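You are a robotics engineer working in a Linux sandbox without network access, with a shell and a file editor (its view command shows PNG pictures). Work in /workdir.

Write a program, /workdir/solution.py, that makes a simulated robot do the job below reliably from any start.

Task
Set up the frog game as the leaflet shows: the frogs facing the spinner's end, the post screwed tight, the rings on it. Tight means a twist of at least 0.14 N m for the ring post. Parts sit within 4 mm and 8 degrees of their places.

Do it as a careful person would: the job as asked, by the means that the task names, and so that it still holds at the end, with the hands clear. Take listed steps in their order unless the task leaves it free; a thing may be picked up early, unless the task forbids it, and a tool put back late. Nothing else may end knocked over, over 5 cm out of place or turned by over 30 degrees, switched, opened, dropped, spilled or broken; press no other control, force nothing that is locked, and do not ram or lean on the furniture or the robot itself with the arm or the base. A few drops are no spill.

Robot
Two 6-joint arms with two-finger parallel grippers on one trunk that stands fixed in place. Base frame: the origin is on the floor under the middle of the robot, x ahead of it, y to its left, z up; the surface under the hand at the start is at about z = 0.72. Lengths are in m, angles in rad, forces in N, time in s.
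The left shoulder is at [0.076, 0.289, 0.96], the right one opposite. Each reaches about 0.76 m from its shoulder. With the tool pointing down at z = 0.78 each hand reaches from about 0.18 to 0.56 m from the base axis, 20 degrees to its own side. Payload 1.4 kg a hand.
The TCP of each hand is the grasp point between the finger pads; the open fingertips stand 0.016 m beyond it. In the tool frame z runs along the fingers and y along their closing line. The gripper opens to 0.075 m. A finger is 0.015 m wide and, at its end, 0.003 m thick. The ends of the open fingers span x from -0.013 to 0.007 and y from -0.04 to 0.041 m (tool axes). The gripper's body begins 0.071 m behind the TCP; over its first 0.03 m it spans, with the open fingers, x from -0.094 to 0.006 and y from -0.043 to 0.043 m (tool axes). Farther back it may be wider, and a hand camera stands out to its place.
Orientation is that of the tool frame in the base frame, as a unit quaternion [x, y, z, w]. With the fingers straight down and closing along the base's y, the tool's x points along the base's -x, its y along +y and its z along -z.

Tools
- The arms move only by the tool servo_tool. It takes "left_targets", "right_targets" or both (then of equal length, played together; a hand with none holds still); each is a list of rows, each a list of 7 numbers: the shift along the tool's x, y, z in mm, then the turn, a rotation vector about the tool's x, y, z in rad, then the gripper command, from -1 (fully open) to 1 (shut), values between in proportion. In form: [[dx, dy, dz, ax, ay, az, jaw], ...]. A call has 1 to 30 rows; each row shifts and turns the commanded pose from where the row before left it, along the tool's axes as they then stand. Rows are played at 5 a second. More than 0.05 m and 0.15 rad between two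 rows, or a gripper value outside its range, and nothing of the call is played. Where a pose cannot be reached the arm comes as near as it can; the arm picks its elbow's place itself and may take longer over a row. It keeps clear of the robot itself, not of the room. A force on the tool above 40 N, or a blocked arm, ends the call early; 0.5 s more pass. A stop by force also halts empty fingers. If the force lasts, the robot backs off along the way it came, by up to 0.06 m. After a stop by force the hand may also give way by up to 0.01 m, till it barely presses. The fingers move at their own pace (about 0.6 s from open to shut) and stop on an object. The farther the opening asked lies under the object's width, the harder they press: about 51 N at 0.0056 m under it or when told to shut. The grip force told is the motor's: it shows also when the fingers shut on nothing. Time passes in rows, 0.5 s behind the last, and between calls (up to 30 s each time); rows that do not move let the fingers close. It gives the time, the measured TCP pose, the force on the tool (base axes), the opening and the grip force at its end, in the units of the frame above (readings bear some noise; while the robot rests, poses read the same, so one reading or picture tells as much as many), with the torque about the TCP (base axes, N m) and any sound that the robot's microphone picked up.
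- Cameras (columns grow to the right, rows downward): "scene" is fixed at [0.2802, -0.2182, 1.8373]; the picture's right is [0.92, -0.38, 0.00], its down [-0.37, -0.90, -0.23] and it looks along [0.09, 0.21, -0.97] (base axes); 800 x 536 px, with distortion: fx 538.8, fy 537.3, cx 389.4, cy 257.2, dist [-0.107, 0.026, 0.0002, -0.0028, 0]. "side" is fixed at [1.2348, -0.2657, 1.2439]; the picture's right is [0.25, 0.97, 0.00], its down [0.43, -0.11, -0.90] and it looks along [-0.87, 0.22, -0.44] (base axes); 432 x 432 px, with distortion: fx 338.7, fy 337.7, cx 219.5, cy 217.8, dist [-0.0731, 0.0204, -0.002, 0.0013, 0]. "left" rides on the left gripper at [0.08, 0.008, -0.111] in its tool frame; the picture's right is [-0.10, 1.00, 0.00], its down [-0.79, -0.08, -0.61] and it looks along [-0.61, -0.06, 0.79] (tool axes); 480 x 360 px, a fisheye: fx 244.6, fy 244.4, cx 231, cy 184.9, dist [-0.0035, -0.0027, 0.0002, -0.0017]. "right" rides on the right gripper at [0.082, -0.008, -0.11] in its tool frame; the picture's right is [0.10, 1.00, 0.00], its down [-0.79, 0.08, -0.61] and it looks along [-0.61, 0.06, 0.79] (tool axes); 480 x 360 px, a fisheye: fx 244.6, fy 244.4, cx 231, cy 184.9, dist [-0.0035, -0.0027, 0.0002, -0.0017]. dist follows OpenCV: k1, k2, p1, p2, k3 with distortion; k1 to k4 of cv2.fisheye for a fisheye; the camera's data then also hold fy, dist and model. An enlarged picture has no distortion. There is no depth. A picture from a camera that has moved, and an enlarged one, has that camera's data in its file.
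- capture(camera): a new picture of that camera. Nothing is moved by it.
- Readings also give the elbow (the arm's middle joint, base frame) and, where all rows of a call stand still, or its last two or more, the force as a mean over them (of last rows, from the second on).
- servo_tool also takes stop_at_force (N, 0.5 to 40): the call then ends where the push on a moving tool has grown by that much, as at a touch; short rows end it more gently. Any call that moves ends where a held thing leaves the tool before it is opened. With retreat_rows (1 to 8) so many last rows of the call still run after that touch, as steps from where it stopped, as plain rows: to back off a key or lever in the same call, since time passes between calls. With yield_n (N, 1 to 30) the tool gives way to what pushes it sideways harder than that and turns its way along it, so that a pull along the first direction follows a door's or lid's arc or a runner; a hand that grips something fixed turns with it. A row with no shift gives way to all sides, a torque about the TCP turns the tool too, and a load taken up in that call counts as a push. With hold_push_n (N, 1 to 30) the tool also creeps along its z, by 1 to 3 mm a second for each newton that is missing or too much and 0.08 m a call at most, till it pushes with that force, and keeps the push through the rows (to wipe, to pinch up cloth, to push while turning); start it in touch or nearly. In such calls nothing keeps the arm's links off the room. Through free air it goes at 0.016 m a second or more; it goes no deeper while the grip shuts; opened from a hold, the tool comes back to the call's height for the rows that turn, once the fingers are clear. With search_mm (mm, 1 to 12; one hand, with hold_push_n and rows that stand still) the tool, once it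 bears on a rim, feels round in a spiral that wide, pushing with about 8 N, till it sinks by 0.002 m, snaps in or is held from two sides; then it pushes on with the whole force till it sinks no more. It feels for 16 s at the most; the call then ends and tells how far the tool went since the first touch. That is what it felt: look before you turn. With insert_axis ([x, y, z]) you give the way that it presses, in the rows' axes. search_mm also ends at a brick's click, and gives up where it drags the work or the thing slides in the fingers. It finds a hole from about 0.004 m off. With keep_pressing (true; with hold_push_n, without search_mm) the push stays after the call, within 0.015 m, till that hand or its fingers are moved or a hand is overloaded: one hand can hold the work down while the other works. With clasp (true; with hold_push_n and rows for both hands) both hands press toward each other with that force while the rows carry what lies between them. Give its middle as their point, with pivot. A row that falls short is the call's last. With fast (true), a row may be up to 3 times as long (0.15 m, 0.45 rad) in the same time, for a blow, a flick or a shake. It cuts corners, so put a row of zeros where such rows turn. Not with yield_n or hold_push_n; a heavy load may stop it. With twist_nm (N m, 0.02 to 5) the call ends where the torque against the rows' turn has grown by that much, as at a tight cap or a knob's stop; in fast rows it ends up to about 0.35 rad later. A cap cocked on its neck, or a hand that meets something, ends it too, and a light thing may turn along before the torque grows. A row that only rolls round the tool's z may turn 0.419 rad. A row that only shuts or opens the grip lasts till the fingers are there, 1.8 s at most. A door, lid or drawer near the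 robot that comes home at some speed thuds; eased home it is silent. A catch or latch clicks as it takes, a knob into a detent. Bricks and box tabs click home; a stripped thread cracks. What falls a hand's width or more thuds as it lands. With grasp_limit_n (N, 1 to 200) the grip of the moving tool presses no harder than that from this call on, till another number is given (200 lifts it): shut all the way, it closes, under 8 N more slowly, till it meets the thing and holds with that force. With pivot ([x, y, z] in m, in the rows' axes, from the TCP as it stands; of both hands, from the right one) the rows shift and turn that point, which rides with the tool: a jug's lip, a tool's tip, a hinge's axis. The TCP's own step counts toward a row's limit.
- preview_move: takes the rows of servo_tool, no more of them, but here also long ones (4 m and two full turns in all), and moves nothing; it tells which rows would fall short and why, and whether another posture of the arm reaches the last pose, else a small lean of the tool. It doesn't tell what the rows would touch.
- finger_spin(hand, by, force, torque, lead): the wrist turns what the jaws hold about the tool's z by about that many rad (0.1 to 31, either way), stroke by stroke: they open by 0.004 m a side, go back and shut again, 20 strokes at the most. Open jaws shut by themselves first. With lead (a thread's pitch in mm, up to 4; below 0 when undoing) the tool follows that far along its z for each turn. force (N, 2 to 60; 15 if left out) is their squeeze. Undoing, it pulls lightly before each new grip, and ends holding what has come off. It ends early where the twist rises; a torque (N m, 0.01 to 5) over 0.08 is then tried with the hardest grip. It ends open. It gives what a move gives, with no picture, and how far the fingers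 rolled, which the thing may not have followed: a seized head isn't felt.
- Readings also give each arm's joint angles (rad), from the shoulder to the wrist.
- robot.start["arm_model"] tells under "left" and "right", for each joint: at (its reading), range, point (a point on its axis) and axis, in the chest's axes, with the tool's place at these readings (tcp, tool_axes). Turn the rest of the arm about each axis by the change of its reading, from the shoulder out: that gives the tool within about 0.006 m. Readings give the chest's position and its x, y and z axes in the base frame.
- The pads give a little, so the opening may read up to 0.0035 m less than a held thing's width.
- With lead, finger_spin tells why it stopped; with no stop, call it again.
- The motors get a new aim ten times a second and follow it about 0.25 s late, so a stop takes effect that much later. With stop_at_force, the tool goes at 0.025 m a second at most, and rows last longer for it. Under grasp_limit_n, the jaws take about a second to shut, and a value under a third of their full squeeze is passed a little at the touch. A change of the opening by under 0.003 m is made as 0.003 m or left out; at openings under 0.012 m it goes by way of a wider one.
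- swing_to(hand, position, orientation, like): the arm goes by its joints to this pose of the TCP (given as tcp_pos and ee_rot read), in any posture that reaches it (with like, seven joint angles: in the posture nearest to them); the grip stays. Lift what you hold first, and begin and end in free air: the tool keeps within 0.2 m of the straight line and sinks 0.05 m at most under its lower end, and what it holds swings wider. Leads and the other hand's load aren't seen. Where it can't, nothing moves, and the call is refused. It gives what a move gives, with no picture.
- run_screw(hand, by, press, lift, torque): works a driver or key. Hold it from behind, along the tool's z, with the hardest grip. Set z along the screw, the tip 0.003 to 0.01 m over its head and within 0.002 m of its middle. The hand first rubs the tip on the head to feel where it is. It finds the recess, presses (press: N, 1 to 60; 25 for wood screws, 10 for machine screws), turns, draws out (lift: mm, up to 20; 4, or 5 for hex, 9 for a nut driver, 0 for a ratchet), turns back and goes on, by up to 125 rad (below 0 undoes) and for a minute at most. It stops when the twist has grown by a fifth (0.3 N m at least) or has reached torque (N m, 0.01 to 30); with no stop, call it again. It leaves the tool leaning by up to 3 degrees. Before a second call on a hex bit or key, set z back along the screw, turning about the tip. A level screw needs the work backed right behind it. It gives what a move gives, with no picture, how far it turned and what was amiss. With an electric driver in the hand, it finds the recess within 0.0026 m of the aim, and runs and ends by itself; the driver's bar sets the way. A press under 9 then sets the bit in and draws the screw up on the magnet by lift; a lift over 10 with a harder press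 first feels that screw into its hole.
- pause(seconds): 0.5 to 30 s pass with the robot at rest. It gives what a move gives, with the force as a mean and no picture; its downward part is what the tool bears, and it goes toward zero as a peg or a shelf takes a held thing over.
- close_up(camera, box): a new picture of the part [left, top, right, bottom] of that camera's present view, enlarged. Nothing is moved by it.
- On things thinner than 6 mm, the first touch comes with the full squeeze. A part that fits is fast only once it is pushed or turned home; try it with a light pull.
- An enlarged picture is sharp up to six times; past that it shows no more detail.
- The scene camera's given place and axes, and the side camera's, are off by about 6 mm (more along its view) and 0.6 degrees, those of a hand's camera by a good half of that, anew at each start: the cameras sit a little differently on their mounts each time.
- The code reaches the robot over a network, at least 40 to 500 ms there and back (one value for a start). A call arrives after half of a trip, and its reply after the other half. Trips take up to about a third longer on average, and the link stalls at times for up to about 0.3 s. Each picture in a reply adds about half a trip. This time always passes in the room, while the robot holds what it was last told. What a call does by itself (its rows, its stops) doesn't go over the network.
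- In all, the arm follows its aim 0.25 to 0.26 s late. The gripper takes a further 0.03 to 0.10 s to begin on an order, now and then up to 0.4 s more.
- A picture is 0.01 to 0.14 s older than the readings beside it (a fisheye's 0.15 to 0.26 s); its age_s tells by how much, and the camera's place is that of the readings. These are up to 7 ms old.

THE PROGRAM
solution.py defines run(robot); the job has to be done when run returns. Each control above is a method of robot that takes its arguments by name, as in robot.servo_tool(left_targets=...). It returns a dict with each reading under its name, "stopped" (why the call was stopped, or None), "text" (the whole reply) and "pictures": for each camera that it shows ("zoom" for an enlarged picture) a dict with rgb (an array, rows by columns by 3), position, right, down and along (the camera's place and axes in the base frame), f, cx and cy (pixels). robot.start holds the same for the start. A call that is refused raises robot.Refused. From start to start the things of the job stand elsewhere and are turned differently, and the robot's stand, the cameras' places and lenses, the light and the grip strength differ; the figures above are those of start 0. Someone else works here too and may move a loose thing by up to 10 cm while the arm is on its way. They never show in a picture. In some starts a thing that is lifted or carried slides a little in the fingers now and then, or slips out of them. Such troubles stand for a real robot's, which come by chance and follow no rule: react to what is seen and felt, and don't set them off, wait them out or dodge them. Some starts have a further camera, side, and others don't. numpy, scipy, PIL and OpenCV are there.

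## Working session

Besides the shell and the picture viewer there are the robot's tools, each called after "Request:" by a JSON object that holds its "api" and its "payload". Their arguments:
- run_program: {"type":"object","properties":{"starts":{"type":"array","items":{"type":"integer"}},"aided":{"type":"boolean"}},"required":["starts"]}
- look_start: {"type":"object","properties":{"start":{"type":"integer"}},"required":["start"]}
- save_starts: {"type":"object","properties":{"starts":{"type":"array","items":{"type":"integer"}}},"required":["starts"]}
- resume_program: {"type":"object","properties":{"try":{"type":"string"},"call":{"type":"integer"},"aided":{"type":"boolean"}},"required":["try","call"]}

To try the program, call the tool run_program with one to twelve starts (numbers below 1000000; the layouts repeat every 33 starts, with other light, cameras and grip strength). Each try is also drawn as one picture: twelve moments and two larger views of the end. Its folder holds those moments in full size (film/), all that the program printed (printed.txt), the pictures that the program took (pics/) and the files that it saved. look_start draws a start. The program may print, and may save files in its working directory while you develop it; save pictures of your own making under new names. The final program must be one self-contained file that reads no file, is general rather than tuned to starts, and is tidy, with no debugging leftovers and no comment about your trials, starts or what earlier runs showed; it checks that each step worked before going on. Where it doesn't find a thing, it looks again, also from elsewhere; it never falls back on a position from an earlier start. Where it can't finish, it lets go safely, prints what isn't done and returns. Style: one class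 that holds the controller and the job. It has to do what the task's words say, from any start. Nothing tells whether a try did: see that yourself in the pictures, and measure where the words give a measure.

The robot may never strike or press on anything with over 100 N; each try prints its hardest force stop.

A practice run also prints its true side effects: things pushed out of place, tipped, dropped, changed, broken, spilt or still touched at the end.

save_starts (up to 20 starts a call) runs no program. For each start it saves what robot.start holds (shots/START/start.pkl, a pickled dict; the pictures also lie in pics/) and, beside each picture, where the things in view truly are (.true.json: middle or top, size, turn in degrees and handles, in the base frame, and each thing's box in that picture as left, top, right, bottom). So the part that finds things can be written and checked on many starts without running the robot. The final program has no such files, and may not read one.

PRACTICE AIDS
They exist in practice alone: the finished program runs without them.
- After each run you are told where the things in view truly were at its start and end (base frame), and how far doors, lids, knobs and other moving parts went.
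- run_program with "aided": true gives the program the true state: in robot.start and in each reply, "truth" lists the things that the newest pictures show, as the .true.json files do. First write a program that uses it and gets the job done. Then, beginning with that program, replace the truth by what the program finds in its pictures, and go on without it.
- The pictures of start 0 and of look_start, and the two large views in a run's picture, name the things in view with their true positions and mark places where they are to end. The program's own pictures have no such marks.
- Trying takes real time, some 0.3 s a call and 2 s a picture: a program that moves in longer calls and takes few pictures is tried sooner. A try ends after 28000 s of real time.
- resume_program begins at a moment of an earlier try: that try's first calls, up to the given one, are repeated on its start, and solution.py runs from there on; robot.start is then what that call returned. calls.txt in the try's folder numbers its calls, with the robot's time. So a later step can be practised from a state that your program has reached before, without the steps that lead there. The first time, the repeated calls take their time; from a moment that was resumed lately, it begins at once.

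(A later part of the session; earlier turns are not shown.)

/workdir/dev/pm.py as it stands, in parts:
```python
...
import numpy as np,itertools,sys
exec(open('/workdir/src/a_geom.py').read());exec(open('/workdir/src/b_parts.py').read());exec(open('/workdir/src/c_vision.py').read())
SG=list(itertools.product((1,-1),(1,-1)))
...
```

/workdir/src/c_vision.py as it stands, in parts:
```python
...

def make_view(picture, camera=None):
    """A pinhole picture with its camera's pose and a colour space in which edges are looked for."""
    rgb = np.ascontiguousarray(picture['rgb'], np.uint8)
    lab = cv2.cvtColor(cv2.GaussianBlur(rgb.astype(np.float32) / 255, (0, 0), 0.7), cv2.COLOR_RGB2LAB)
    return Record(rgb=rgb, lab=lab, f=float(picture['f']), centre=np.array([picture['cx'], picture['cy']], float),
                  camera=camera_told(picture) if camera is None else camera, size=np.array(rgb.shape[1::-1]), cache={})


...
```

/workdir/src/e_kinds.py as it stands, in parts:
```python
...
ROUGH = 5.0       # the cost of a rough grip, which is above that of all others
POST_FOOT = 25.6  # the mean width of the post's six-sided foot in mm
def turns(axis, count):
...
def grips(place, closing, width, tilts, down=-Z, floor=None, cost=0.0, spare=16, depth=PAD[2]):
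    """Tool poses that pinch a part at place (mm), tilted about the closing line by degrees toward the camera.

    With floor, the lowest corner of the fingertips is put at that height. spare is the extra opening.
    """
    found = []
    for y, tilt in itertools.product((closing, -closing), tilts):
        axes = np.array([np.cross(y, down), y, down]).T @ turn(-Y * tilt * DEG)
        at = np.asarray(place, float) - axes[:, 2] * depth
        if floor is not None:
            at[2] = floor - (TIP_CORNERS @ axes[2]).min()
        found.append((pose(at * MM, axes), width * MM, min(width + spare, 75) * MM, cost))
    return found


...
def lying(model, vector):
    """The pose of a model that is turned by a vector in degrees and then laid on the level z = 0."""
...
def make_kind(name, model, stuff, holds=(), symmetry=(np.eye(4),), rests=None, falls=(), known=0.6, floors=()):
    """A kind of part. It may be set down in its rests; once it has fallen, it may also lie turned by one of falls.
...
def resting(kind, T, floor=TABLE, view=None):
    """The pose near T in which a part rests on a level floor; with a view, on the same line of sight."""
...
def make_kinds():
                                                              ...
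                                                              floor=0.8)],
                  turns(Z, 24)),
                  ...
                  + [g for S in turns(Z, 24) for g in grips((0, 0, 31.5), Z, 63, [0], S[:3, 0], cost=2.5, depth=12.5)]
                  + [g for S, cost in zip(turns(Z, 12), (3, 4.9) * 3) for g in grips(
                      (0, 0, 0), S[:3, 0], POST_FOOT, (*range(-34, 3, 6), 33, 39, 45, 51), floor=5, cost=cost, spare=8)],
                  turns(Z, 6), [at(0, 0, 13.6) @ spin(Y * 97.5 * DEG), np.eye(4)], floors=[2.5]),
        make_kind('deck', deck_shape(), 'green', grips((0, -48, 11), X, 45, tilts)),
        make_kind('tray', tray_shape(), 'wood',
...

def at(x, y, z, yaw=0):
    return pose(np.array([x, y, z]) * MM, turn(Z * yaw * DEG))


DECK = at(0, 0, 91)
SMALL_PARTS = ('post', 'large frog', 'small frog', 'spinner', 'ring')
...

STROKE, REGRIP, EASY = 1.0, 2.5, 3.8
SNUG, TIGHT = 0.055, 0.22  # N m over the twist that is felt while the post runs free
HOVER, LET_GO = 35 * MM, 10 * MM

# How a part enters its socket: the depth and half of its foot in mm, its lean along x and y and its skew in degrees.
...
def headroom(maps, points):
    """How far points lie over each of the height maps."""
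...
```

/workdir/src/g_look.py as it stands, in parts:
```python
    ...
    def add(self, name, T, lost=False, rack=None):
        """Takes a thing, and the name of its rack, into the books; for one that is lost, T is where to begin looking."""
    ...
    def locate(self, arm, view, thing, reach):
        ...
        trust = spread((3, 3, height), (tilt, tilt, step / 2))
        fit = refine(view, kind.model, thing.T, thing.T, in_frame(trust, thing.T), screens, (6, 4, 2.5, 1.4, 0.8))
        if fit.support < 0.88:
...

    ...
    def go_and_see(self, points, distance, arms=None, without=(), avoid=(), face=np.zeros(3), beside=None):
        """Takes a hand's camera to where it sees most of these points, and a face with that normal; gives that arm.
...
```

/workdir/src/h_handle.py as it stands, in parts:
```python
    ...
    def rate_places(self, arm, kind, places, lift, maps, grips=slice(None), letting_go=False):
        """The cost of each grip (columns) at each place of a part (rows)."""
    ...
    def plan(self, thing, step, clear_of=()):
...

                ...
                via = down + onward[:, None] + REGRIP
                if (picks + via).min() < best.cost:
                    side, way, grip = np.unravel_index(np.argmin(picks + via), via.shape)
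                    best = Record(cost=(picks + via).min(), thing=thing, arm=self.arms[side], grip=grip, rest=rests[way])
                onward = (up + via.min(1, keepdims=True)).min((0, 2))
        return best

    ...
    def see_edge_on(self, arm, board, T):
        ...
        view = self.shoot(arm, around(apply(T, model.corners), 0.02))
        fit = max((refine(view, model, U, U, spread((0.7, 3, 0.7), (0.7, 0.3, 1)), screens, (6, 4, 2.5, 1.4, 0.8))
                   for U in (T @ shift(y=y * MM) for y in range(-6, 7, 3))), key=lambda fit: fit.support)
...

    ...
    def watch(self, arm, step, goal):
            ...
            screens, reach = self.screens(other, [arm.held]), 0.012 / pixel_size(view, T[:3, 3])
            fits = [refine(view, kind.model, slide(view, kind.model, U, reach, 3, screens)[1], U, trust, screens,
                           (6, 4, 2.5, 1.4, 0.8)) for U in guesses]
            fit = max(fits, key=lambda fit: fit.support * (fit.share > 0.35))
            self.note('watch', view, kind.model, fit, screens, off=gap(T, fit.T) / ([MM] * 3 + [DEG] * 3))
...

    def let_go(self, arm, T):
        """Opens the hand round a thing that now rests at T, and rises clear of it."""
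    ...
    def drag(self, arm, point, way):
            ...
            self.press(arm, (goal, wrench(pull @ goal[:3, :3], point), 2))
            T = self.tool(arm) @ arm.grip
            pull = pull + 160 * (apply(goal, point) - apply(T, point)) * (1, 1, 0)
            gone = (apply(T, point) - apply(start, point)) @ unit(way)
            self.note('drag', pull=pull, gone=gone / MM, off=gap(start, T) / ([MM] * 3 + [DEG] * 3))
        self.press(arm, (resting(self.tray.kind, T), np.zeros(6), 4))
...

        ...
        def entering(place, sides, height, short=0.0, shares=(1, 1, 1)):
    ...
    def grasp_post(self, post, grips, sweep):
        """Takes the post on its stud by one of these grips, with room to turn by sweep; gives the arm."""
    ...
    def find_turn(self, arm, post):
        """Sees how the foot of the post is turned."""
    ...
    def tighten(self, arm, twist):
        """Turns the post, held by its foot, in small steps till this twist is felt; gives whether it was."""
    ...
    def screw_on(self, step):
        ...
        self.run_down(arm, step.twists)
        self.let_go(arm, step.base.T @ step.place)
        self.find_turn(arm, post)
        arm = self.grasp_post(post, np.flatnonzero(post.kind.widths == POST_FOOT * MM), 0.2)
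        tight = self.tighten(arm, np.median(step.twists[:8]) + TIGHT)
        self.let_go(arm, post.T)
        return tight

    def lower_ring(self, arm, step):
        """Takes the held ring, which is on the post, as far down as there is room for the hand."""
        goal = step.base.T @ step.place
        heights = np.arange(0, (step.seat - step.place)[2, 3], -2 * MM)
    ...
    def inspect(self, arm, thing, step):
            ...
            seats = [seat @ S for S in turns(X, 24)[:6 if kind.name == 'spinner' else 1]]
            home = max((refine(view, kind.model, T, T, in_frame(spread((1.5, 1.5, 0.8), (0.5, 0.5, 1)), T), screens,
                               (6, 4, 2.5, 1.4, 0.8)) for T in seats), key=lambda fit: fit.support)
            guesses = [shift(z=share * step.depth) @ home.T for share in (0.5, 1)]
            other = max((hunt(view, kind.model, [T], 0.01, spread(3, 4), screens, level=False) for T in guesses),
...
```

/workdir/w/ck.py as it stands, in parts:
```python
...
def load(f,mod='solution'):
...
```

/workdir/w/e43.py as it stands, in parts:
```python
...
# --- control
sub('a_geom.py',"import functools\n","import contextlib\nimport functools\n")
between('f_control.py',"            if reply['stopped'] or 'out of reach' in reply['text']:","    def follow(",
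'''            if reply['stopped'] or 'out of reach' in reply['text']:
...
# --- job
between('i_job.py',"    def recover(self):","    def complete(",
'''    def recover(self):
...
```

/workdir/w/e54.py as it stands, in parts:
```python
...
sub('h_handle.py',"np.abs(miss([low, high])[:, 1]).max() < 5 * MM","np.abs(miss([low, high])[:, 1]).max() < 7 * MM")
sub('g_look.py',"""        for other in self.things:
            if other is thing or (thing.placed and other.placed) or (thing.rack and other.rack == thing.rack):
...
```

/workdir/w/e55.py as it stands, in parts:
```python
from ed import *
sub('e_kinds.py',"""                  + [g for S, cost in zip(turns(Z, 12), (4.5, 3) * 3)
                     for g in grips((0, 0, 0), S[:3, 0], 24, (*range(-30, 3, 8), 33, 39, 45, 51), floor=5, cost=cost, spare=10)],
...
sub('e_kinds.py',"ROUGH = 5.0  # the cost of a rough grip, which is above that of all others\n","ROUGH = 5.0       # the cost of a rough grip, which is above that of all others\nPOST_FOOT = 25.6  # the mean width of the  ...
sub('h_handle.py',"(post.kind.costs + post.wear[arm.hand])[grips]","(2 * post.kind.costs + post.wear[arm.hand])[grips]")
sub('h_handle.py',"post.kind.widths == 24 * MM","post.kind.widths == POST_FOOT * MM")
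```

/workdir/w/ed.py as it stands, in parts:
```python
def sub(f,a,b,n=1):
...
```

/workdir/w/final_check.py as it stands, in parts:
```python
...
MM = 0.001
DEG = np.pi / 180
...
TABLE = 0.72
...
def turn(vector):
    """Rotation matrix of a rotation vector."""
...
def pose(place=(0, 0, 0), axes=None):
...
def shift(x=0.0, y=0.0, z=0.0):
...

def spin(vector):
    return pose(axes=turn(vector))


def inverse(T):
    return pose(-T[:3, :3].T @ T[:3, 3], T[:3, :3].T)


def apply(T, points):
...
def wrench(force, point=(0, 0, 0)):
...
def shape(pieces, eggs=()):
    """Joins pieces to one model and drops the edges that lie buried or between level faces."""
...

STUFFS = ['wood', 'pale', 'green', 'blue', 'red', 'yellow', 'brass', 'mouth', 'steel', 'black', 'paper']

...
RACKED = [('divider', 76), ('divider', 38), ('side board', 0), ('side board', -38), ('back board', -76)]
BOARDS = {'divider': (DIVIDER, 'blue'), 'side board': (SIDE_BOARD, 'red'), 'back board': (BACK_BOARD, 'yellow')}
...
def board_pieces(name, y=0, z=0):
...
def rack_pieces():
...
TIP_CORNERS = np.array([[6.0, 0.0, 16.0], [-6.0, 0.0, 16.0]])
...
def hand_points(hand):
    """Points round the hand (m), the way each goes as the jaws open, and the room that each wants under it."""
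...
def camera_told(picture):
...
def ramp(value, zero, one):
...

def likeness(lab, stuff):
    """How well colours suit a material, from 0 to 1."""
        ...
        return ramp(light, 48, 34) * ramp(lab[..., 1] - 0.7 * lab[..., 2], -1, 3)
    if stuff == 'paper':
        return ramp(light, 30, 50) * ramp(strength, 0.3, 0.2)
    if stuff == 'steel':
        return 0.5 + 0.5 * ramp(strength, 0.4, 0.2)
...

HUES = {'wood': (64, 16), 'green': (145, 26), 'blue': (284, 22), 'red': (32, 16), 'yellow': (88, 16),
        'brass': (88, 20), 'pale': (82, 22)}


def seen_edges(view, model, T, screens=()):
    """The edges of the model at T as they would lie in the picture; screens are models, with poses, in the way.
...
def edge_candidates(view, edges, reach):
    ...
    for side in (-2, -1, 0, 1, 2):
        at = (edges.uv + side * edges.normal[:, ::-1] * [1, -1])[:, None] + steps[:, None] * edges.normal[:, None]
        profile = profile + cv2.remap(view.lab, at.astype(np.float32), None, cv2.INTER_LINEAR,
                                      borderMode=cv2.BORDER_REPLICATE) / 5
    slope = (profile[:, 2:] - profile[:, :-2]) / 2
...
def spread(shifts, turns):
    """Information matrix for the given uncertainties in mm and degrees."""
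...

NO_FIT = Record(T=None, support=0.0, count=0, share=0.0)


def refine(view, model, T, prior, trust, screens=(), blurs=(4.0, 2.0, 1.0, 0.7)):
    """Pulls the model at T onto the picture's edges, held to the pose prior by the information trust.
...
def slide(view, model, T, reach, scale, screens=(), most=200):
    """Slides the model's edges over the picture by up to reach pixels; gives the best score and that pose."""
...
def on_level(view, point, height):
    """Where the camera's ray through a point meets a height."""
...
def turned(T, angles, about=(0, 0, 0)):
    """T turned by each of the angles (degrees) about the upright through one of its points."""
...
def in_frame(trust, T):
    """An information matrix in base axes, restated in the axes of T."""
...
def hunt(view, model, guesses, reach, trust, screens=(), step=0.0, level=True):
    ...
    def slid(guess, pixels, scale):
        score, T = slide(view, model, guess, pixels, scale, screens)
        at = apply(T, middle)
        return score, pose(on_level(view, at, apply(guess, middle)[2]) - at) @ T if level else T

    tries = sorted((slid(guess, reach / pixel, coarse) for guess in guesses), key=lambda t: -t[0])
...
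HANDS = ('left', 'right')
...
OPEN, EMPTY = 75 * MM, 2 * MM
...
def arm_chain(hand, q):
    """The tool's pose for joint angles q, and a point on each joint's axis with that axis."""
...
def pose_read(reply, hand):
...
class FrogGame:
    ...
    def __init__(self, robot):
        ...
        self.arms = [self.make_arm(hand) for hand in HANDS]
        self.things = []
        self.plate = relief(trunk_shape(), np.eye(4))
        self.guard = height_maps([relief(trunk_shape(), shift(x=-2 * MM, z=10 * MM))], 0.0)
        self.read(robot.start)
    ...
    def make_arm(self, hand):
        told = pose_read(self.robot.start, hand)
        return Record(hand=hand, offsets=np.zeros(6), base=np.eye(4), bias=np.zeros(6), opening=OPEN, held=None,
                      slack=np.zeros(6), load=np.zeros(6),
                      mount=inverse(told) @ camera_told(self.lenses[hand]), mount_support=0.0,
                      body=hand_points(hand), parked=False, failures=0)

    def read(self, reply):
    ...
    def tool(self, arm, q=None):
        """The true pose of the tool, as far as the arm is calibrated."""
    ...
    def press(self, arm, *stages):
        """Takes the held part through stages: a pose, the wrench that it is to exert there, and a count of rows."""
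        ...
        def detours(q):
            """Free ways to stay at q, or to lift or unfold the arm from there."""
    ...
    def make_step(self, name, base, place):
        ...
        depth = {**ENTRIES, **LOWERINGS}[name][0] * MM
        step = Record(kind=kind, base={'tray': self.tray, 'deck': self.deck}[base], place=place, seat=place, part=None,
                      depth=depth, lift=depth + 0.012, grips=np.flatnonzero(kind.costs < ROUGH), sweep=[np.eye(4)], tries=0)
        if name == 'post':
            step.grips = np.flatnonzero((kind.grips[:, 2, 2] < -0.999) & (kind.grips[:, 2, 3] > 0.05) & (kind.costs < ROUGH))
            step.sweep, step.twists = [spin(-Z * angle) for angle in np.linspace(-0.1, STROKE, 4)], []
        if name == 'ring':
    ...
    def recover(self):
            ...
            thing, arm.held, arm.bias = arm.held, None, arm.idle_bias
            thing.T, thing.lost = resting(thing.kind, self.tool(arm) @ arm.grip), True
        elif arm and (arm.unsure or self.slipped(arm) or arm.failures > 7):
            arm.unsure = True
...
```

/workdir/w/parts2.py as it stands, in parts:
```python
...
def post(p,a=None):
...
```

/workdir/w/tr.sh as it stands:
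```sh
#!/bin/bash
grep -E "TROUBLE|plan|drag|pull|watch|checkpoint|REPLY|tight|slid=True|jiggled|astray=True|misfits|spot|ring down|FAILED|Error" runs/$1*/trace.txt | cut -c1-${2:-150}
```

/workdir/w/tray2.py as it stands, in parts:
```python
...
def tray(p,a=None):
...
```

```bash
cd /workdir; cp -r src old/src_055; cd w; cat ed.py; python3 - <<'E'
from ed import *
sub('e_kinds.py','SNUG, TIGHT = 0.055, 0.22  #','SNUG, TIGHT = 0.055, 0.38  #')
sub('h_handle.py','''        self.let_go(arm, step.base.T @ step.place)
        self.find_turn(arm, post)
        arm = self.grasp_post(post, np.flatnonzero(post.kind.widths == POST_FOOT * MM), 0.2)
        tight = self.tighten(arm, np.median(step.twists[:8]) + TIGHT)
        self.let_go(arm, post.T)
        return tight
''','''        self.let_go(arm, step.base.T @ step.place)
        for _ in range(3):
            self.find_turn(arm, post)
            arm = self.grasp_post(post, np.flatnonzero(post.kind.widths == POST_FOOT * MM), 0.2)
            tight = self.tighten(arm, np.median(step.twists[:8]) + TIGHT)
            self.let_go(arm, post.T)
            if tight:
                return True
        return False
''')
sub('i_job.py','''            thing.T, thing.lost = resting(thing.kind, self.tool(arm) @ arm.grip), True
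''','''            T = self.tool(arm) @ arm.grip
            fell_back = np.linalg.norm((T - arm.source)[:2, 3]) < 0.015
            thing.T, thing.lost = arm.source if fell_back else resting(thing.kind, T), True
''')
sub('a_geom.py',", 'black', 'paper']",", 'black']")
sub('c_vision.py','''    if stuff == 'paper':
        return ramp(light, 30, 50) * ramp(strength, 0.3, 0.2)
''','')
E
cd ..; grep -n paper src/*; python3 build.py check; python3 -m pyflakes w/final_check.py 2>&1 | head; python3 -m pycodestyle --version; awk 'length>120{print FILENAME":"FNR": "length": "$0}' w/final_check.py
```

```text
def sub(f,a,b,n=1):
    f='/workdir/src/'+f;s=open(f).read();assert s.count(a)>=1,(f,a);assert n==0 or s.count(a)==n,(f,a,s.count(a));open(f,'w').write(s.replace(a,b))
def between(f,a,b,new):
    f='/workdir/src/'+f;s=open(f).read();i=s.index(a);j=s.index(b,i) if b else len(s);open(f,'w').write(s[:i]+new+s[j:])
2278 lines
python3.13: No module named pyflakes
w/final_check.py:624: 123:     return float(votes[v, u]) / (len(chosen) + 15), pose(view.camera[:3, :2] @ [u - r, v - r] * scale * depth / view.f) @ T
w/final_check.py:677: 122:     fits = [refine(view, model, T, T, in_frame(trust, T), screens, [b for b in (6, 4, 2.5, 1.4) if b <= 2 * fine] + [0.8])
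w/final_check.py:869: 125:                   falls=[lying(model, fall) for fall in falls], skin=skin, feet=feet, known=known, face=Y * (name in BOARDS),
w/final_check.py:919: 126:                   + [g for axis in (X, Y) for z in (15, 40, 65) for g in grips((0, 0, z), axis, 18, steep, cost=3, spare=12)],
w/final_check.py:925: 125:                   [g for S in turns(Z, 24)[:12] for g in grips((0, 0, 0), S[:3, 0], 29, (*range(-24, 33, 8), 38, 43, 47, 50),
w/final_check.py:934: 121:                       (0, 0, 0), S[:3, 0], POST_FOOT, (*range(-34, 3, 6), 33, 39, 45, 51), floor=5, cost=cost, spare=8)],
w/final_check.py:942: 123:         make_kind('full rack', shape(rack_pieces() + [p for name, y in RACKED for p in board_pieces(name, y, 6)]), 'pale'),
w/final_check.py:1207: 122:             room[:, k] = np.minimum(room[:, k], headroom(self.guard, apply(arm_chain(arm.hand, q)[0], points[k])).min(-1))
w/final_check.py:1235: 125:         for start, end in sorted(itertools.product(detours(up[-1]), detours(down[0])), key=lambda ends: sum(map(len, ends))):
w/final_check.py:1266: 121:         """Takes a thing, and the name of its rack, into the books; for one that is lost, T is where to begin looking."""
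w/final_check.py:1268: 121:         self.things.append(Record(kind=kind, T=T, lost=lost, fallen=False, placed=name == 'tray', rack=rack, relief=None,
w/final_check.py:1345: 122:                 fit = refine(close, model, fit.T, fit.T, spread((10, 10, 8), (0.6, 0.6, 2)), screens, (6, 4, 2, 1.3, 0.8))
w/final_check.py:1450: 122:         spots = np.array(list(itertools.product(np.arange(0.2, 0.77, 0.02), np.arange(-0.56, 0.6, 0.02), [TABLE + 0.01])))
w/final_check.py:1582: 127:             guesses = [pose(away * depth * MM) @ T for depth in (-24, -12, 0, 12, 24) for T in turned(tray.T, range(-8, 9, 4))]
w/final_check.py:1640: 121:                     best = Record(cost=(picks + via).min(), thing=thing, arm=self.arms[side], grip=grip, rest=rests[way])
w/final_check.py:1696: 124:         """Looks at a thing from over one of its grips and shuts the hand on it; False if it lies otherwise than thought."""
w/final_check.py:1707: 124:         aside = (blind or kind.face.any()) and self.go_and_see(skin, 0.21, [arm], [thing], face=thing.T[:3, :3] @ kind.face)
w/final_check.py:1765: 123:         """Corrects the pose of the held thing in the hand, by much only if it has clearly slid; gives how well it fits."""
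w/final_check.py:1865: 132:                     if cost < best.cost and np.isfinite(self.rate_places(self.arms[side], kind, places, HOVER, maps, [grip])).all():
w/final_check.py:1886: 121:         """Looks at the held part and at its place, and brings it to over(place); gives the place as this arm sees it."""
w/final_check.py:1956: 125:         self.press(arm, (entering(goal, sides, rim, -0.5, (0, 1, 1)), wrench(0.8 * inward, low) + wrench(-2.8 * Z, edge), 5))
w/final_check.py:1981: 128:         self.press(arm, (goal @ shift(z=mouth - 0.005), np.zeros(6), 4), (goal @ shift(z=mouth / 3), wrench(-force / 2 * Z), 3))
w/final_check.py:2101: 124:                       depth=depth, lift=depth + 0.012, grips=np.flatnonzero(kind.costs < ROUGH), sweep=[np.eye(4)], tries=0)
w/final_check.py:2103: 125:             step.grips = np.flatnonzero((kind.grips[:, 2, 2] < -0.999) & (kind.grips[:, 2, 3] > 0.05) & (kind.costs < ROUGH))
python3.13: No module named pycodestyle
```

```bash
cd /workdir/w; python3 - <<'E'
from ed import *
sub('c_vision.py','''    return float(votes[v, u]) / (len(chosen) + 15), pose(view.camera[:3, :2] @ [u - r, v - r] * scale * depth / view.f) @ T
''','''    way = view.camera[:3, :2] @ [u - r, v - r] * scale * depth / view.f
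    return float(votes[v, u]) / (len(chosen) + 15), pose(way) @ T
''')
sub('c_vision.py','''    fits = [refine(view, model, T, T, in_frame(trust, T), screens, [b for b in (6, 4, 2.5, 1.4) if b <= 2 * fine] + [0.8])
''','''    blurs = [blur for blur in BLURS if blur <= 2 * fine]
    fits = [refine(view, model, T, T, in_frame(trust, T), screens, blurs)
''')
sub('c_vision.py','''NO_FIT = Record(T=None, support=0.0, count=0, share=0.0)
''','''NO_FIT = Record(T=None, support=0.0, count=0, share=0.0)
BLURS = (6, 4, 2.5, 1.4, 0.8)  # how far off an edge may lie, in pixels, from one round of a fit to the next
''')
sub('c_vision.py','screens=(), blurs=(4.0, 2.0, 1.0, 0.7)):','screens=(), blurs=BLURS):')
sub('c_vision.py','''        at = apply(T, middle)
        return score, pose(on_level(view, at, apply(guess, middle)[2]) - at) @ T if level else T
''','''        place = apply(T, middle)
        return score, pose(on_level(view, place, apply(guess, middle)[2]) - place) @ T if level else T
''')
sub('c_vision.py','''        at = (edges.uv + side * edges.normal[:, ::-1] * [1, -1])[:, None] + steps[:, None] * edges.normal[:, None]
        profile = profile + cv2.remap(view.lab, at.astype(np.float32), None, cv2.INTER_LINEAR,
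''','''        uv = (edges.uv + side * edges.normal[:, ::-1] * [1, -1])[:, None] + steps[:, None] * edges.normal[:, None]
        profile = profile + cv2.remap(view.lab, uv.astype(np.float32), None, cv2.INTER_LINEAR,
''')
sub('c_vision.py','''HUES = {'wood': (64, 16), 'green': (145, 26), 'blue': (284, 22), 'red': (32, 16), 'yellow': (88, 16),
        'brass': (88, 20), 'pale': (82, 22)}


''','')
sub('c_vision.py','''def likeness(lab, stuff):''','''HUES = {'wood': (64, 16), 'green': (145, 26), 'blue': (284, 22), 'red': (32, 16), 'yellow': (88, 16),
        'brass': (88, 20), 'pale': (82, 22)}  # the middle and half width in degrees


def likeness(lab, stuff):''')
sub('g_look.py','in_frame(trust, thing.T), screens, (6, 4, 2.5, 1.4, 0.8))','in_frame(trust, thing.T), screens)')
sub('g_look.py','''fit = refine(close, model, fit.T, fit.T, spread((10, 10, 8), (0.6, 0.6, 2)), screens, (6, 4, 2, 1.3, 0.8))''','''fit = refine(close, model, fit.T, fit.T, spread((10, 10, 8), (0.6, 0.6, 2)), screens)''')
sub('h_handle.py','spread((0.7, 3, 0.7), (0.7, 0.3, 1)), screens, (6, 4, 2.5, 1.4, 0.8))','spread((0.7, 3, 0.7), (0.7, 0.3, 1)), screens)')
sub('h_handle.py','''            fits = [refine(view, kind.model, slide(view, kind.model, U, reach, 3, screens)[1], U, trust, screens,
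                           (6, 4, 2.5, 1.4, 0.8)) for U in guesses]
''','''            fits = [refine(view, kind.model, slide(view, kind.model, U, reach, 3, screens)[1], U, trust, screens)
                    for U in guesses]
''')
sub('h_handle.py','''in_frame(spread((1.5, 1.5, 0.8), (0.5, 0.5, 1)), T), screens,
                               (6, 4, 2.5, 1.4, 0.8)) for T in seats), key=lambda fit: fit.support)
''','''in_frame(spread((1.5, 1.5, 0.8), (0.5, 0.5, 1)), T), screens)
                        for T in seats), key=lambda fit: fit.support)
''')
sub('e_kinds.py','''        at = np.asarray(place, float) - axes[:, 2] * depth
        if floor is not None:
            at[2] = floor - (TIP_CORNERS @ axes[2]).min()
        found.append((pose(at * MM, axes), width * MM, min(width + spare, 75) * MM, cost))
''','''        tcp = np.asarray(place, float) - axes[:, 2] * depth
        if floor is not None:
            tcp[2] = floor - (TIP_CORNERS @ axes[2]).min()
        found.append((pose(tcp * MM, axes), width * MM, min((width + spare) * MM, OPEN), cost))
''')
sub('e_kinds.py','''                  falls=[lying(model, fall) for fall in falls], skin=skin, feet=feet, known=known, face=Y * (name in BOARDS),
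                  radius=np.linalg.norm((model.corners - middle)[:, :2], axis=1).max(),
''','''                  falls=[lying(model, fall) for fall in falls], skin=skin, feet=feet, known=known,
                  face=Y * (name in BOARDS), radius=np.linalg.norm((model.corners - middle)[:, :2], axis=1).max(),
''')
sub('e_kinds.py','''                  + [g for axis in (X, Y) for z in (15, 40, 65) for g in grips((0, 0, z), axis, 18, steep, cost=3, spare=12)],
                  turns(Z, 4),
                  [np.eye(4), at(0, 0, 9) @ spin(Y * 90 * DEG)]),
''','''                  + [g for axis in (X, Y) for z in (15, 40, 65)
                     for g in grips((0, 0, z), axis, 18, steep, cost=3, spare=12)],
                  turns(Z, 4), [np.eye(4), at(0, 0, 9) @ spin(Y * 90 * DEG)]),
''')
sub('e_kinds.py','''                  [g for S in turns(Z, 24)[:12] for g in grips((0, 0, 0), S[:3, 0], 29, (*range(-24, 33, 8), 38, 43, 47, 50),
                                                              floor=0.8)],
''','''                  [g for S in turns(Z, 24)[:12]
                   for g in grips((0, 0, 0), S[:3, 0], 29, (*range(-24, 33, 8), 38, 43, 47, 50), floor=0.8)],
''')
sub('e_kinds.py','''                  + [g for S, cost in zip(turns(Z, 12), (3, 4.9) * 3) for g in grips(
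                      (0, 0, 0), S[:3, 0], POST_FOOT, (*range(-34, 3, 6), 33, 39, 45, 51), floor=5, cost=cost, spare=8)],
''','''                  + [g for S, cost in zip(turns(Z, 12), (3, 4.9) * 3)
                     for g in grips((0, 0, 0), S[:3, 0], POST_FOOT, (*range(-34, 3, 6), 33, 39, 45, 51),
                                    floor=5, cost=cost, spare=8)],
''')
sub('e_kinds.py','''        make_kind('full rack', shape(rack_pieces() + [p for name, y in RACKED for p in board_pieces(name, y, 6)]), 'pale'),
''','''        make_kind('full rack', shape(rack_pieces() + [p for row in RACKED for p in board_pieces(*row, 6)]), 'pale'),
''')
sub('e_kinds.py','''def at(x, y, z, yaw=0):
    return pose(np.array([x, y, z]) * MM, turn(Z * yaw * DEG))


DECK =''','''# ---------------------------------------------------------------- the leaflet, and how each part goes in

DECK =''')
sub('a_geom.py','''def spin(vector):
    return pose(axes=turn(vector))
''','''def spin(vector):
    return pose(axes=turn(vector))


def at(x, y, z, yaw=0):
    """An upright pose, given in mm and degrees."""
    return pose(np.array([x, y, z]) * MM, turn(Z * yaw * DEG))
''')
sub('e_kinds.py','''STROKE, REGRIP, EASY = 1.0, 2.5, 3.8
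SNUG, TIGHT = 0.055, 0.38  # N m over the twist that is felt while the post runs free
HOVER, LET_GO = 35 * MM, 10 * MM
''','''STROKE = 1.0               # the least turn in rad that a grip on the post's shaft has to allow
SNUG, TIGHT = 0.055, 0.38  # N m over the twist that is felt while the post runs free
REGRIP, EASY = 2.5, 3.8    # the cost of setting a part down for a new grip, and that of a step that needs no help
HOVER = 35 * MM            # how far a hand rises over a grip
LET_GO = 10 * MM           # how much the jaws open to let go
''')
sub('f_control.py','''            room[:, k] = np.minimum(room[:, k], headroom(self.guard, apply(arm_chain(arm.hand, q)[0], points[k])).min(-1))
''','''            as_read = apply(arm_chain(arm.hand, q)[0], points[k])
            room[:, k] = np.minimum(room[:, k], headroom(self.guard, as_read).min(-1))
''')
sub('f_control.py','''        for start, end in sorted(itertools.product(detours(up[-1]), detours(down[0])), key=lambda ends: sum(map(len, ends))):
''','''        pairs = itertools.product(detours(up[-1]), detours(down[0]))
        for start, end in sorted(pairs, key=lambda pair: sum(map(len, pair))):
''')
sub('f_control.py','''        self.things = []
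''','''        self.things = []
        self.reply = self.tray = self.deck = self.home = self.mat = None
''')
sub('f_control.py','''        told = pose_read(self.robot.start, hand)
        return Record(hand=hand, offsets=np.zeros(6), base=np.eye(4), bias=np.zeros(6), opening=OPEN, held=None,
                      slack=np.zeros(6), load=np.zeros(6),
                      mount=inverse(told) @ camera_told(self.lenses[hand]), mount_support=0.0,
                      body=hand_points(hand), parked=False, failures=0)
''','''        """The state of an arm. Its joints are commanded to their aim plus bias (sag), slack (friction) and load."""
        mount = inverse(pose_read(self.robot.start, hand)) @ camera_told(self.lenses[hand])
        return Record(hand=hand, body=hand_points(hand), mount=mount, mount_support=0.0, offsets=np.zeros(6),
                      base=np.eye(4), bias=np.zeros(6), slack=np.zeros(6), load=np.zeros(6), opening=OPEN, held=None,
                      parked=False, failures=0)
''')
sub('g_look.py','''"""Takes a thing, and the name of its rack, into the books; for one that is lost, T is where to begin looking."""''','''"""Takes a thing, and the name of its rack, into the books; a lost one is first looked for at T."""''')
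sub('g_look.py','''        self.things.append(Record(kind=kind, T=T, lost=lost, fallen=False, placed=name == 'tray', rack=rack, relief=None,
                                  wear={hand: np.zeros(len(kind.grips)) for hand in HANDS}))
''','''        self.things.append(Record(kind=kind, T=T, lost=lost, fallen=False, placed=name == 'tray', rack=rack,
                                  relief=None, wear={hand: np.zeros(len(kind.grips)) for hand in HANDS}))
''')
sub('g_look.py','''        spots = np.array(list(itertools.product(np.arange(0.2, 0.77, 0.02), np.arange(-0.56, 0.6, 0.02), [TABLE + 0.01])))
''','''        spots = np.array([(x, y, TABLE + 0.01) for x in np.arange(0.2, 0.77, 0.02) for y in np.arange(-0.56, 0.6, 0.02)])
''')
sub('g_look.py','''            guesses = [pose(away * depth * MM) @ T for depth in (-24, -12, 0, 12, 24) for T in turned(tray.T, range(-8, 9, 4))]
''','''            guesses = [pose(away * depth * MM) @ T for depth in range(-24, 25, 12)
                       for T in turned(tray.T, range(-8, 9, 4))]
''')
sub('h_handle.py','''                if (picks + via).min() < best.cost:
                    side, way, grip = np.unravel_index(np.argmin(picks + via), via.shape)
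                    best = Record(cost=(picks + via).min(), thing=thing, arm=self.arms[side], grip=grip, rest=rests[way])
''','''                costs = picks + via
                if costs.min() < best.cost:
                    side, way, grip = np.unravel_index(np.argmin(costs), costs.shape)
                    best = Record(cost=costs.min(), thing=thing, arm=self.arms[side], grip=grip, rest=rests[way])
''')
sub('h_handle.py','''"""Looks at a thing from over one of its grips and shuts the hand on it; False if it lies otherwise than thought."""''','''"""Looks at a thing from over one of its grips and shuts the hand on it; gives whether it is then held."""''')
sub('h_handle.py','''        aside = (blind or kind.face.any()) and self.go_and_see(skin, 0.21, [arm], [thing], face=thing.T[:3, :3] @ kind.face)
''','''        face = thing.T[:3, :3] @ kind.face
        aside = (blind or face.any()) and self.go_and_see(skin, 0.21, [arm], [thing], face=face)
''')
sub('h_handle.py','''"""Corrects the pose of the held thing in the hand, by much only if it has clearly slid; gives how well it fits."""''','''"""Corrects the pose of the held thing in the hand, by much only if it has clearly slid; gives the fit."""''')
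sub('h_handle.py','''                    if cost < best.cost and np.isfinite(self.rate_places(self.arms[side], kind, places, HOVER, maps, [grip])).all():
''','''                    if cost < best.cost and np.isfinite(
                            self.rate_places(self.arms[side], kind, places, HOVER, maps, [grip])).all():
''')
sub('h_handle.py','''"""Looks at the held part and at its place, and brings it to over(place); gives the place as this arm sees it."""''','''"""Looks at the held part and at its place, and brings it to over(place); gives the place as it was seen."""''')
sub('h_handle.py','''        self.press(arm, (entering(goal, sides, rim, -0.5, (0, 1, 1)), wrench(0.8 * inward, low) + wrench(-2.8 * Z, edge), 5))
''','''        levelling = wrench(0.8 * inward, low) + wrench(-2.8 * Z, edge)
        self.press(arm, (entering(goal, sides, rim, -0.5, (0, 1, 1)), levelling, 5))
''')
sub('h_handle.py','''        self.press(arm, (goal @ shift(z=mouth - 0.005), np.zeros(6), 4), (goal @ shift(z=mouth / 3), wrench(-force / 2 * Z), 3))
''','''        self.press(arm, (goal @ shift(z=mouth - 0.005), np.zeros(6), 4),
                   (goal @ shift(z=mouth / 3), wrench(-force / 2 * Z), 3))
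''')
sub('i_job.py','''        step = Record(kind=kind, base={'tray': self.tray, 'deck': self.deck}[base], place=place, seat=place, part=None,
                      depth=depth, lift=depth + 0.012, grips=np.flatnonzero(kind.costs < ROUGH), sweep=[np.eye(4)], tries=0)
        if name == 'post':
            step.grips = np.flatnonzero((kind.grips[:, 2, 2] < -0.999) & (kind.grips[:, 2, 3] > 0.05) & (kind.costs < ROUGH))
''','''        firm = kind.costs < ROUGH
        step = Record(kind=kind, base={'tray': self.tray, 'deck': self.deck}[base], place=place, seat=place, part=None,
                      depth=depth, lift=depth + 0.012, grips=np.flatnonzero(firm), sweep=[np.eye(4)], tries=0)
        if name == 'post':
            step.grips = np.flatnonzero(firm & (kind.grips[:, 2, 2] < -0.999) & (kind.grips[:, 2, 3] > 0.05))
''')
E
cd ..; grep -n "refine(" src/*.py | cut -c1-170; python3 build.py check; awk 'length>120{print FILENAME":"FNR": "length": "$0}' w/final_check.py
cat > w/lint.py <<'E'
import ast,sys,re
src=open('/workdir/w/final_check.py').read();t=ast.parse(src)
for f in ast.walk(t):
    if isinstance(f,ast.FunctionDef):
        st={n.id for n in ast.walk(f) if isinstance(n,ast.Name) and isinstance(n.ctx,ast.Store)}|{a.arg for a in f.args.args}
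        ld={n.id for n in ast.walk(f) if isinstance(n,ast.Name) and isinstance(n.ctx,ast.Load)}
        u=st-ld-{'_','self'}
        if u:print('unused in',f.name,u)
        if len(re.findall(r'\b'+f.name+r'\b',src))<2:print('never called',f.name)
for n in t.body:
    if isinstance(n,ast.Assign):
        for x in ast.walk(n.targets[0]):
            if isinstance(x,ast.Name) and len(re.findall(r'\b'+x.id+r'\b',src))<2:print('unused const',x.id)
attrs={}
for n in ast.walk(t):
    if isinstance(n,ast.Attribute):attrs.setdefault(n.attr,set()).add(type(n.ctx).__name__)
    if isinstance(n,ast.Call) and getattr(n.func,'id','')=='Record':
        for k in n.keywords:
            if k.arg:attrs.setdefault(k.arg,set()).add('Store')
print('write-only attrs',[a for a,c in attrs.items() if 'Load' not in c])
import builtins
names={n.id for n in ast.walk(t) if isinstance(n,ast.Name) and isinstance(n.ctx,ast.Load)}
defs={n.id for n in ast.walk(t) if isinstance(n,ast.Name) and isinstance(n.ctx,ast.Store)}|{n.name for n in ast.walk(t) if isinstance(n,(ast.FunctionDef,ast.ClassDef,ast.ExceptHandler))}|{a.arg for a in ast.walk(t) if isinstance(a,ast.arg)}|{(a.asname or a.name) for a in ast.walk(t) if isinstance(a,ast.alias)}
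print('undefined',names-defs-set(dir(builtins)))
methods={n.name for c in t.body if isinstance(c,ast.ClassDef) for n in c.body if isinstance(n,ast.FunctionDef)}
selfs={n.attr for n in ast.walk(t) if isinstance(n,ast.Attribute) and getattr(n.value,'id','')=='self'}
print('self attrs',selfs-methods)
E
python3 w/lint.py
```

```text
src/c_vision.py:128:def refine(view, model, T, prior, trust, screens=(), blurs=BLURS):
src/c_vision.py:253:    fits = [refine(view, model, T, T, in_frame(trust, T), screens, blurs)
src/g_look.py:54:        fit = refine(view, kind.model, thing.T, thing.T, in_frame(trust, thing.T), screens)
src/g_look.py:91:                fit = refine(close, model, fit.T, fit.T, spread((10, 10, 8), (0.6, 0.6, 2)), screens)
src/h_handle.py:160:        fit = max((refine(view, model, U, U, spread((0.7, 3, 0.7), (0.7, 0.3, 1)), screens)
src/h_handle.py:187:        fit, slid = [refine(view, kind.model, T, T, trust, screens, blurs) for trust, blurs in (
src/h_handle.py:211:            fits = [refine(view, kind.model, slide(view, kind.model, U, reach, 3, screens)[1], U, trust, screens)
src/h_handle.py:527:            home = max((refine(view, kind.model, T, T, in_frame(spread((1.5, 1.5, 0.8), (0.5, 0.5, 1)), T), screens)
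2297 lines
w/final_check.py:1462: 121:         spots = np.array([(x, y, TABLE + 0.01) for x in np.arange(0.2, 0.77, 0.02) for y in np.arange(-0.56, 0.6, 0.02)])
never called __init__
write-only attrs ['rgb']
undefined set()
self attrs {'guard', 'plate', 'deck', 'arms', 'robot', 'things', 'scene', 'tray', 'kinds', 'reply', 'lenses', 'home', 'mat'}
```

```bash
cd /workdir/w; python3 - <<'E'
from ed import *
sub('g_look.py','''        spots = np.array([(x, y, TABLE + 0.01) for x in np.arange(0.2, 0.77, 0.02) for y in np.arange(-0.56, 0.6, 0.02)])
''','''        xs, ys = np.arange(0.2, 0.77, 0.02), np.arange(-0.56, 0.6, 0.02)
        spots = np.array(list(itertools.product(xs, ys, [TABLE + 0.01])))
''')
sub('c_vision.py','''    return Record(rgb=rgb, lab=lab, f=float(picture['f']), centre=np.array([picture['cx'], picture['cy']], float),
                  camera=camera_told(picture) if camera is None else camera, size=np.array(rgb.shape[1::-1]), cache={})
''','''    return Record(lab=lab, f=float(picture['f']), centre=np.array([picture['cx'], picture['cy']], float),
                  camera=camera, size=np.array(rgb.shape[1::-1]), cache={})
''')
sub('c_vision.py','def make_view(picture, camera=None):','def make_view(picture, camera):')
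E
cd ..; cat >> dev/hooks.py <<'E'
_mv=make_view
def make_view(picture,camera=None):
    v=_mv(picture,camera_told(picture) if camera is None else camera);v.rgb=np.ascontiguousarray(picture['rgb'],np.uint8);return v
E
python3 build.py check; python3 w/lint.py; head -30 w/full.py; (time OMP_NUM_THREADS=1 python3 w/full.py real "range(0,2)") 2>&1 | tail -12; python3 build.py p3
```

```text
2298 lines
never called __init__
write-only attrs []
undefined set()
self attrs {'arms', 'scene', 'home', 'mat', 'deck', 'kinds', 'things', 'guard', 'plate', 'tray', 'reply', 'lenses', 'robot'}
from stress import *
def tilt(p):return np.degrees(np.arccos(-(p.thing.T@p.thing.kind.grips[p.grip])[2,2]))
def full(s):
    t0=time.time();g.home=g.tray.T;out=[f'{(g.tray.T[:2,3]*1e3).round()}'];bad=0
    for k in range(4):
        p=g.plan_drag()
        if p is None:break
        g.tray.T=dragged(g.tray.T,p.point,p.way);out.append(f"DRAG{p.arm.hand[0]}{np.linalg.norm(p.way)*1e3:.0f}")
    if k:out.append(f'{((g.tray.T-g.home)[:2,3]*1e3).round()} {np.degrees(gap(g.home,g.tray.T)[5]):.0f}')
    for i,row in enumerate(STEPS):
        for _ in range(5 if not g.deck.placed else 0):
            p=g.plan_rescue()
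            if p is None:break
            out.append(f'RESCUE {p.thing.kind.name}');p.thing.T=p.rest
        step=g.make_step(*row);txt='';loose=g.loose(row[0])
        if not loose:continue
        for k in range(4):
            plan=min((g.plan(t,step) for t in loose),key=lambda p:p.cost)
            if not np.isfinite(plan.cost):
                maps=g.maps([plan.thing]);bad+=1
                txt+='['+''.join(a.hand[0] for a,p in zip(g.arms,g.rate_picks(plan.thing,maps)) if np.isfinite(p).any())+''.join(a.hand[0].upper() for a,p in zip(g.arms,g.rate_step(step,maps)) if np.isfinite(p).any())+f' {(apply(plan.thing.T,step.kind.middle)[:2]*1e3).round()}]';break
            txt+=f"{plan.arm.hand[0]}{plan.cost:.0f}/{tilt(plan):.0f}"+'R'*int(step.kind.costs[plan.grip]>=ROUGH)
            if plan.rest is None:break
            plan.thing.T=plan.rest;txt+='>';loose=[plan.thing]
        if plan.cost>4.5 or 'R' in txt or '-v' in sys.argv:out.append(row[0][:2]+':'+txt)
        plan.thing.T=step.base.T@step.seat;plan.thing.placed=True
    print(s,'BAD' if bad else 'ok',f'{time.time()-t0:.0f}s',' '.join(out),flush=True)
if __name__=='__main__':
    for s in eval(sys.argv[2]):
        rng=np.random.default_rng(s)
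0 ok 38s [457.  -5.]
1 ok 33s [442.  60.]

real	1m15.039s
user	1m11.355s
sys	0m3.417s
2437 lines
```

Request:
{"api": "run_program", "payload": {"starts": [18]}}

```text
start 18: the program ran to its end; ended at 1050 s after 566 calls; force stops 0; side effects: none; picture: runs/056_start18/film.png
truly, at the start (base frame, m): green game deck middle [0.495, 0.396, 0.76], turned -93.0 degrees; blue lane divider middle [0.598, -0.081, 0.748], turned -4.0 degrees; red side board middle [0.593, -0.156, 0.763], turned -4.0 degrees; blue lane divider middle [0.595, -0.119, 0.748], turned -4.0 degrees; red side board middle [0.59, -0.194, 0.763], turned -4.0 degrees; yellow back board middle [0.587, -0.232, 0.783], turned -4.0 degrees; game leg middle [0.308, 0.42, 0.77], turned -77.0 degrees; game leg middle [0.32, 0.37, 0.77], turned -77.0 degrees; game leg middle [0.331, 0.319, 0.77], turned -77.0 degrees; game leg middle [0.343, 0.268, 0.77], turned -77.0 degrees; large brass frog middle [0.445, -0.169, 0.749], turned 12.0 degrees; small brass frog middle [0.397, -0.338, 0.742], turned -90.0 degrees; small brass frog middle [0.404, -0.248, 0.742], turned 109.0 degrees; paddle spinner middle [0.682, -0.326, 0.73], turned 87.0 degrees; brass throwing ring middle [0.366, -0.061, 0.724], turned -151.0 degrees; brass throwing ring middle [0.325, -0.219, 0.724], turned -166.0 degrees
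truly, at the end (base frame, m): green game deck middle [0.435, 0.08, 0.823], turned -90.0 degrees; blue lane divider middle [0.435, 0.049, 0.752], turned -1.0 degrees; red side board middle [0.434, -0.023, 0.85], turned -1.0 degrees; blue lane divider middle [0.435, 0.113, 0.752], turned 0.0 degrees; red side board middle [0.435, 0.183, 0.85], turned -1.0 degrees; yellow back board middle [0.52, 0.078, 0.87], turned 89.0 degrees; game leg middle [0.519, 0.183, 0.775], turned -90.0 degrees; game leg middle [0.353, 0.184, 0.775], turned 179.0 degrees; game leg middle [0.352, -0.022, 0.775], turned 180.0 degrees; game leg middle [0.518, -0.023, 0.775], turned 0.0 degrees; large brass frog middle [0.471, 0.079, 0.842], turned -91.0 degrees; small brass frog middle [0.475, 0.139, 0.835], turned -91.0 degrees; small brass frog middle [0.474, 0.019, 0.835], turned -91.0 degrees; paddle spinner middle [0.386, 0.081, 0.832], turned 90.0 degrees; brass throwing ring middle [0.308, -0.004, 0.775], turned 60.0 degrees; brass throwing ring middle [0.307, -0.003, 0.757], turned -121.0 degrees
DONE
```

```bash
cd /workdir; w/tr.sh 056 | cut -c1-170 | head -40; grep -E "tighten|turn |stroke" runs/056*/trace.txt | tail -24 | cut -c1-120
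```

```text
[8 9s] spot small frog sup=0.60 n=262 sh=1.00 at=[ 411.82 -262.22  720.  ]
[8 9s] spot large frog sup=0.81 n=400 sh=1.00 at=[ 452.63 -182.61  720.  ]
[8 9s] spot small frog sup=0.73 n=295 sh=1.00 at=[ 402.83 -352.83  720.  ]
[8 9s] spot ring sup=0.77 n=149 sh=1.00 at=[ 491.86 -344.31  720.  ]
[8 9s] spot ring sup=0.63 n=144 sh=1.00 at=[375.23 -73.14 720.  ]
[8 9s] spot ring sup=0.80 n=143 sh=1.00 at=[ 331.23 -232.48  720.  ]
[8 9s] spot ring sup=0.82 n=138 sh=1.00 at=[ 298.9 -172.2  720. ]
[10 9s] spot post sup=0.92 n=188 sh=1.00 at=[ 282.87 -337.33  733.6 ]
[12 9s] spot spinner sup=0.82 n=225 sh=1.00 at=[ 692.95 -344.37  729.9 ]
[23 54s] misfits m=[2.11 0.95 1.91 1.46 1.03] off=[-18.13   9.58   7.68  18.43  34.26  17.83] base=[ 32.14  -4.02  -2.44   4.91 -14.57   0.  ]
[35 91s] misfits m=[1.62 1.42 1.22 0.86 1.25] off=[-21.21  11.15   6.08  -7.36  17.99  56.1 ] base=[ 18.32 -14.16  -1.16  -9.43 -15.43   0.  ]
== checkpoint -1 call 35 cpu 38
[35 91s] pull hand=right point=[ 66. -96.  26.] way=[-21.21 -21.21   0.  ] cost=0.29
[42 104s] drag pull=[-2.78 -3.11  0.  ] gone=3.96 off=[ 1.23 -4.17 -1.07 -0.07  0.24  0.28]
[43 106s] drag pull=[-3.09 -3.48  0.  ] gone=5.99 off=[ 3.38 -4.66 -0.52 -0.03  0.72  0.26]
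[44 106s] drag pull=[-3.29 -3.84  0.  ] gone=8.51 off=[ 5.04 -6.61 -0.39 -0.12  0.91  0.09]
[45 108s] drag pull=[-3.31 -4.19  0.  ] gone=11.85 off=[ 6.74 -9.63 -0.5  -0.19  0.92  0.2 ]
[46 109s] drag pull=[-3.46 -4.48  0.  ] gone=14.92 off=[  9.66 -11.05  -0.84  -0.18   0.93   0.1 ]
[47 110s] drag pull=[-3.72 -4.96  0.  ] gone=16.67 off=[ 10.55 -12.57  -0.34  -0.17   1.06   0.16]
[48 111s] drag pull=[-3.79 -5.21  0.  ] gone=20.22 off=[ 13.3  -14.94  -1.07  -0.25   0.9    0.15]
[49 112s] drag pull=[-3.85 -5.28  0.  ] gone=24.66 off=[ 17.17 -17.41  -1.18  -0.28   0.87   0.06]
[50 113s] drag pull=[-4.12 -5.53  0.  ] gone=27.35 off=[ 19.21 -19.13  -0.82  -0.22   0.94   0.01]
[51 114s] drag pull=[-4.06 -5.82  0.  ] gone=30.99 off=[ 20.51 -23.11  -1.69  -0.38   0.65   0.21]
[56 122s] dragged moved=[ 17.97 -18.97   0.     0.     0.    -0.17]
== checkpoint 0 call 56 cpu 44
[56 122s] plan divider hand=right cost=2.03 rest=False tilt=34.0 rough=False
== checkpoint 1 call 76 cpu 49
[76 160s] plan divider hand=right cost=1.85 rest=False tilt=34.0 rough=False
== checkpoint 2 call 97 cpu 54
[97 197s] plan leg hand=left cost=1.24 rest=False tilt=6.0 rough=False
== checkpoint 3 call 117 cpu 57
[117 233s] plan leg hand=left cost=1.73 rest=False tilt=34.0 rough=False
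[125 252s] held leg sup=0.85 n=132 sh=0.79 off=[ 0.54  1.56 -1.12 -2.69 -0.06  0.08] slid=True
[127 256s] watch sup=0.86 n=116 sh=0.46 off=[-0.48  2.17 -2.95  1.93  0.12  1.27]
== checkpoint 4 call 140 cpu 63
[140 279s] plan leg hand=left cost=0.87 rest=False tilt=10.0 rough=False
== checkpoint 5 call 160 cpu 66
[160 312s] plan leg hand=left cost=0.62 rest=False tilt=2.0 rough=False
== checkpoint 6 call 178 cpu 68
[178 344s] plan post hand=right cost=9.24 rest=True tilt=17.5 rough=False
[226 439s] stroke total=1.7 M=0.06 first=-0.5 last=1.7
[230 449s] stroke total=3.9 M=0.06 first=-0.5 last=1.7
[234 460s] stroke total=6.1 M=0.09 first=-0.5 last=1.7
[238 470s] stroke total=8.3 M=0.1 first=-0.5 last=1.7
[242 481s] stroke total=10.5 M=0.06 first=-0.5 last=1.7
[246 491s] stroke total=12.7 M=0.07 first=-0.5 last=1.7
[250 502s] stroke total=14.9 M=0.04 first=-0.5 last=1.7
[254 512s] stroke total=17.1 M=0.05 first=-0.5 last=1.7
[258 523s] stroke total=19.3 M=0.27 first=-0.5 last=1.7
[262 533s] stroke total=21.5 M=0.34 first=-0.5 last=1.7
[265 536s] turn sup=0.84 n=222 sh=1.00 yaw=29.68
[275 550s] tighten angle=0.02 M=0.26 w=22.8
[276 551s] tighten angle=0.04 M=0.38 w=22.8
[277 552s] tighten angle=0.06 M=0.52 w=22.8
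```

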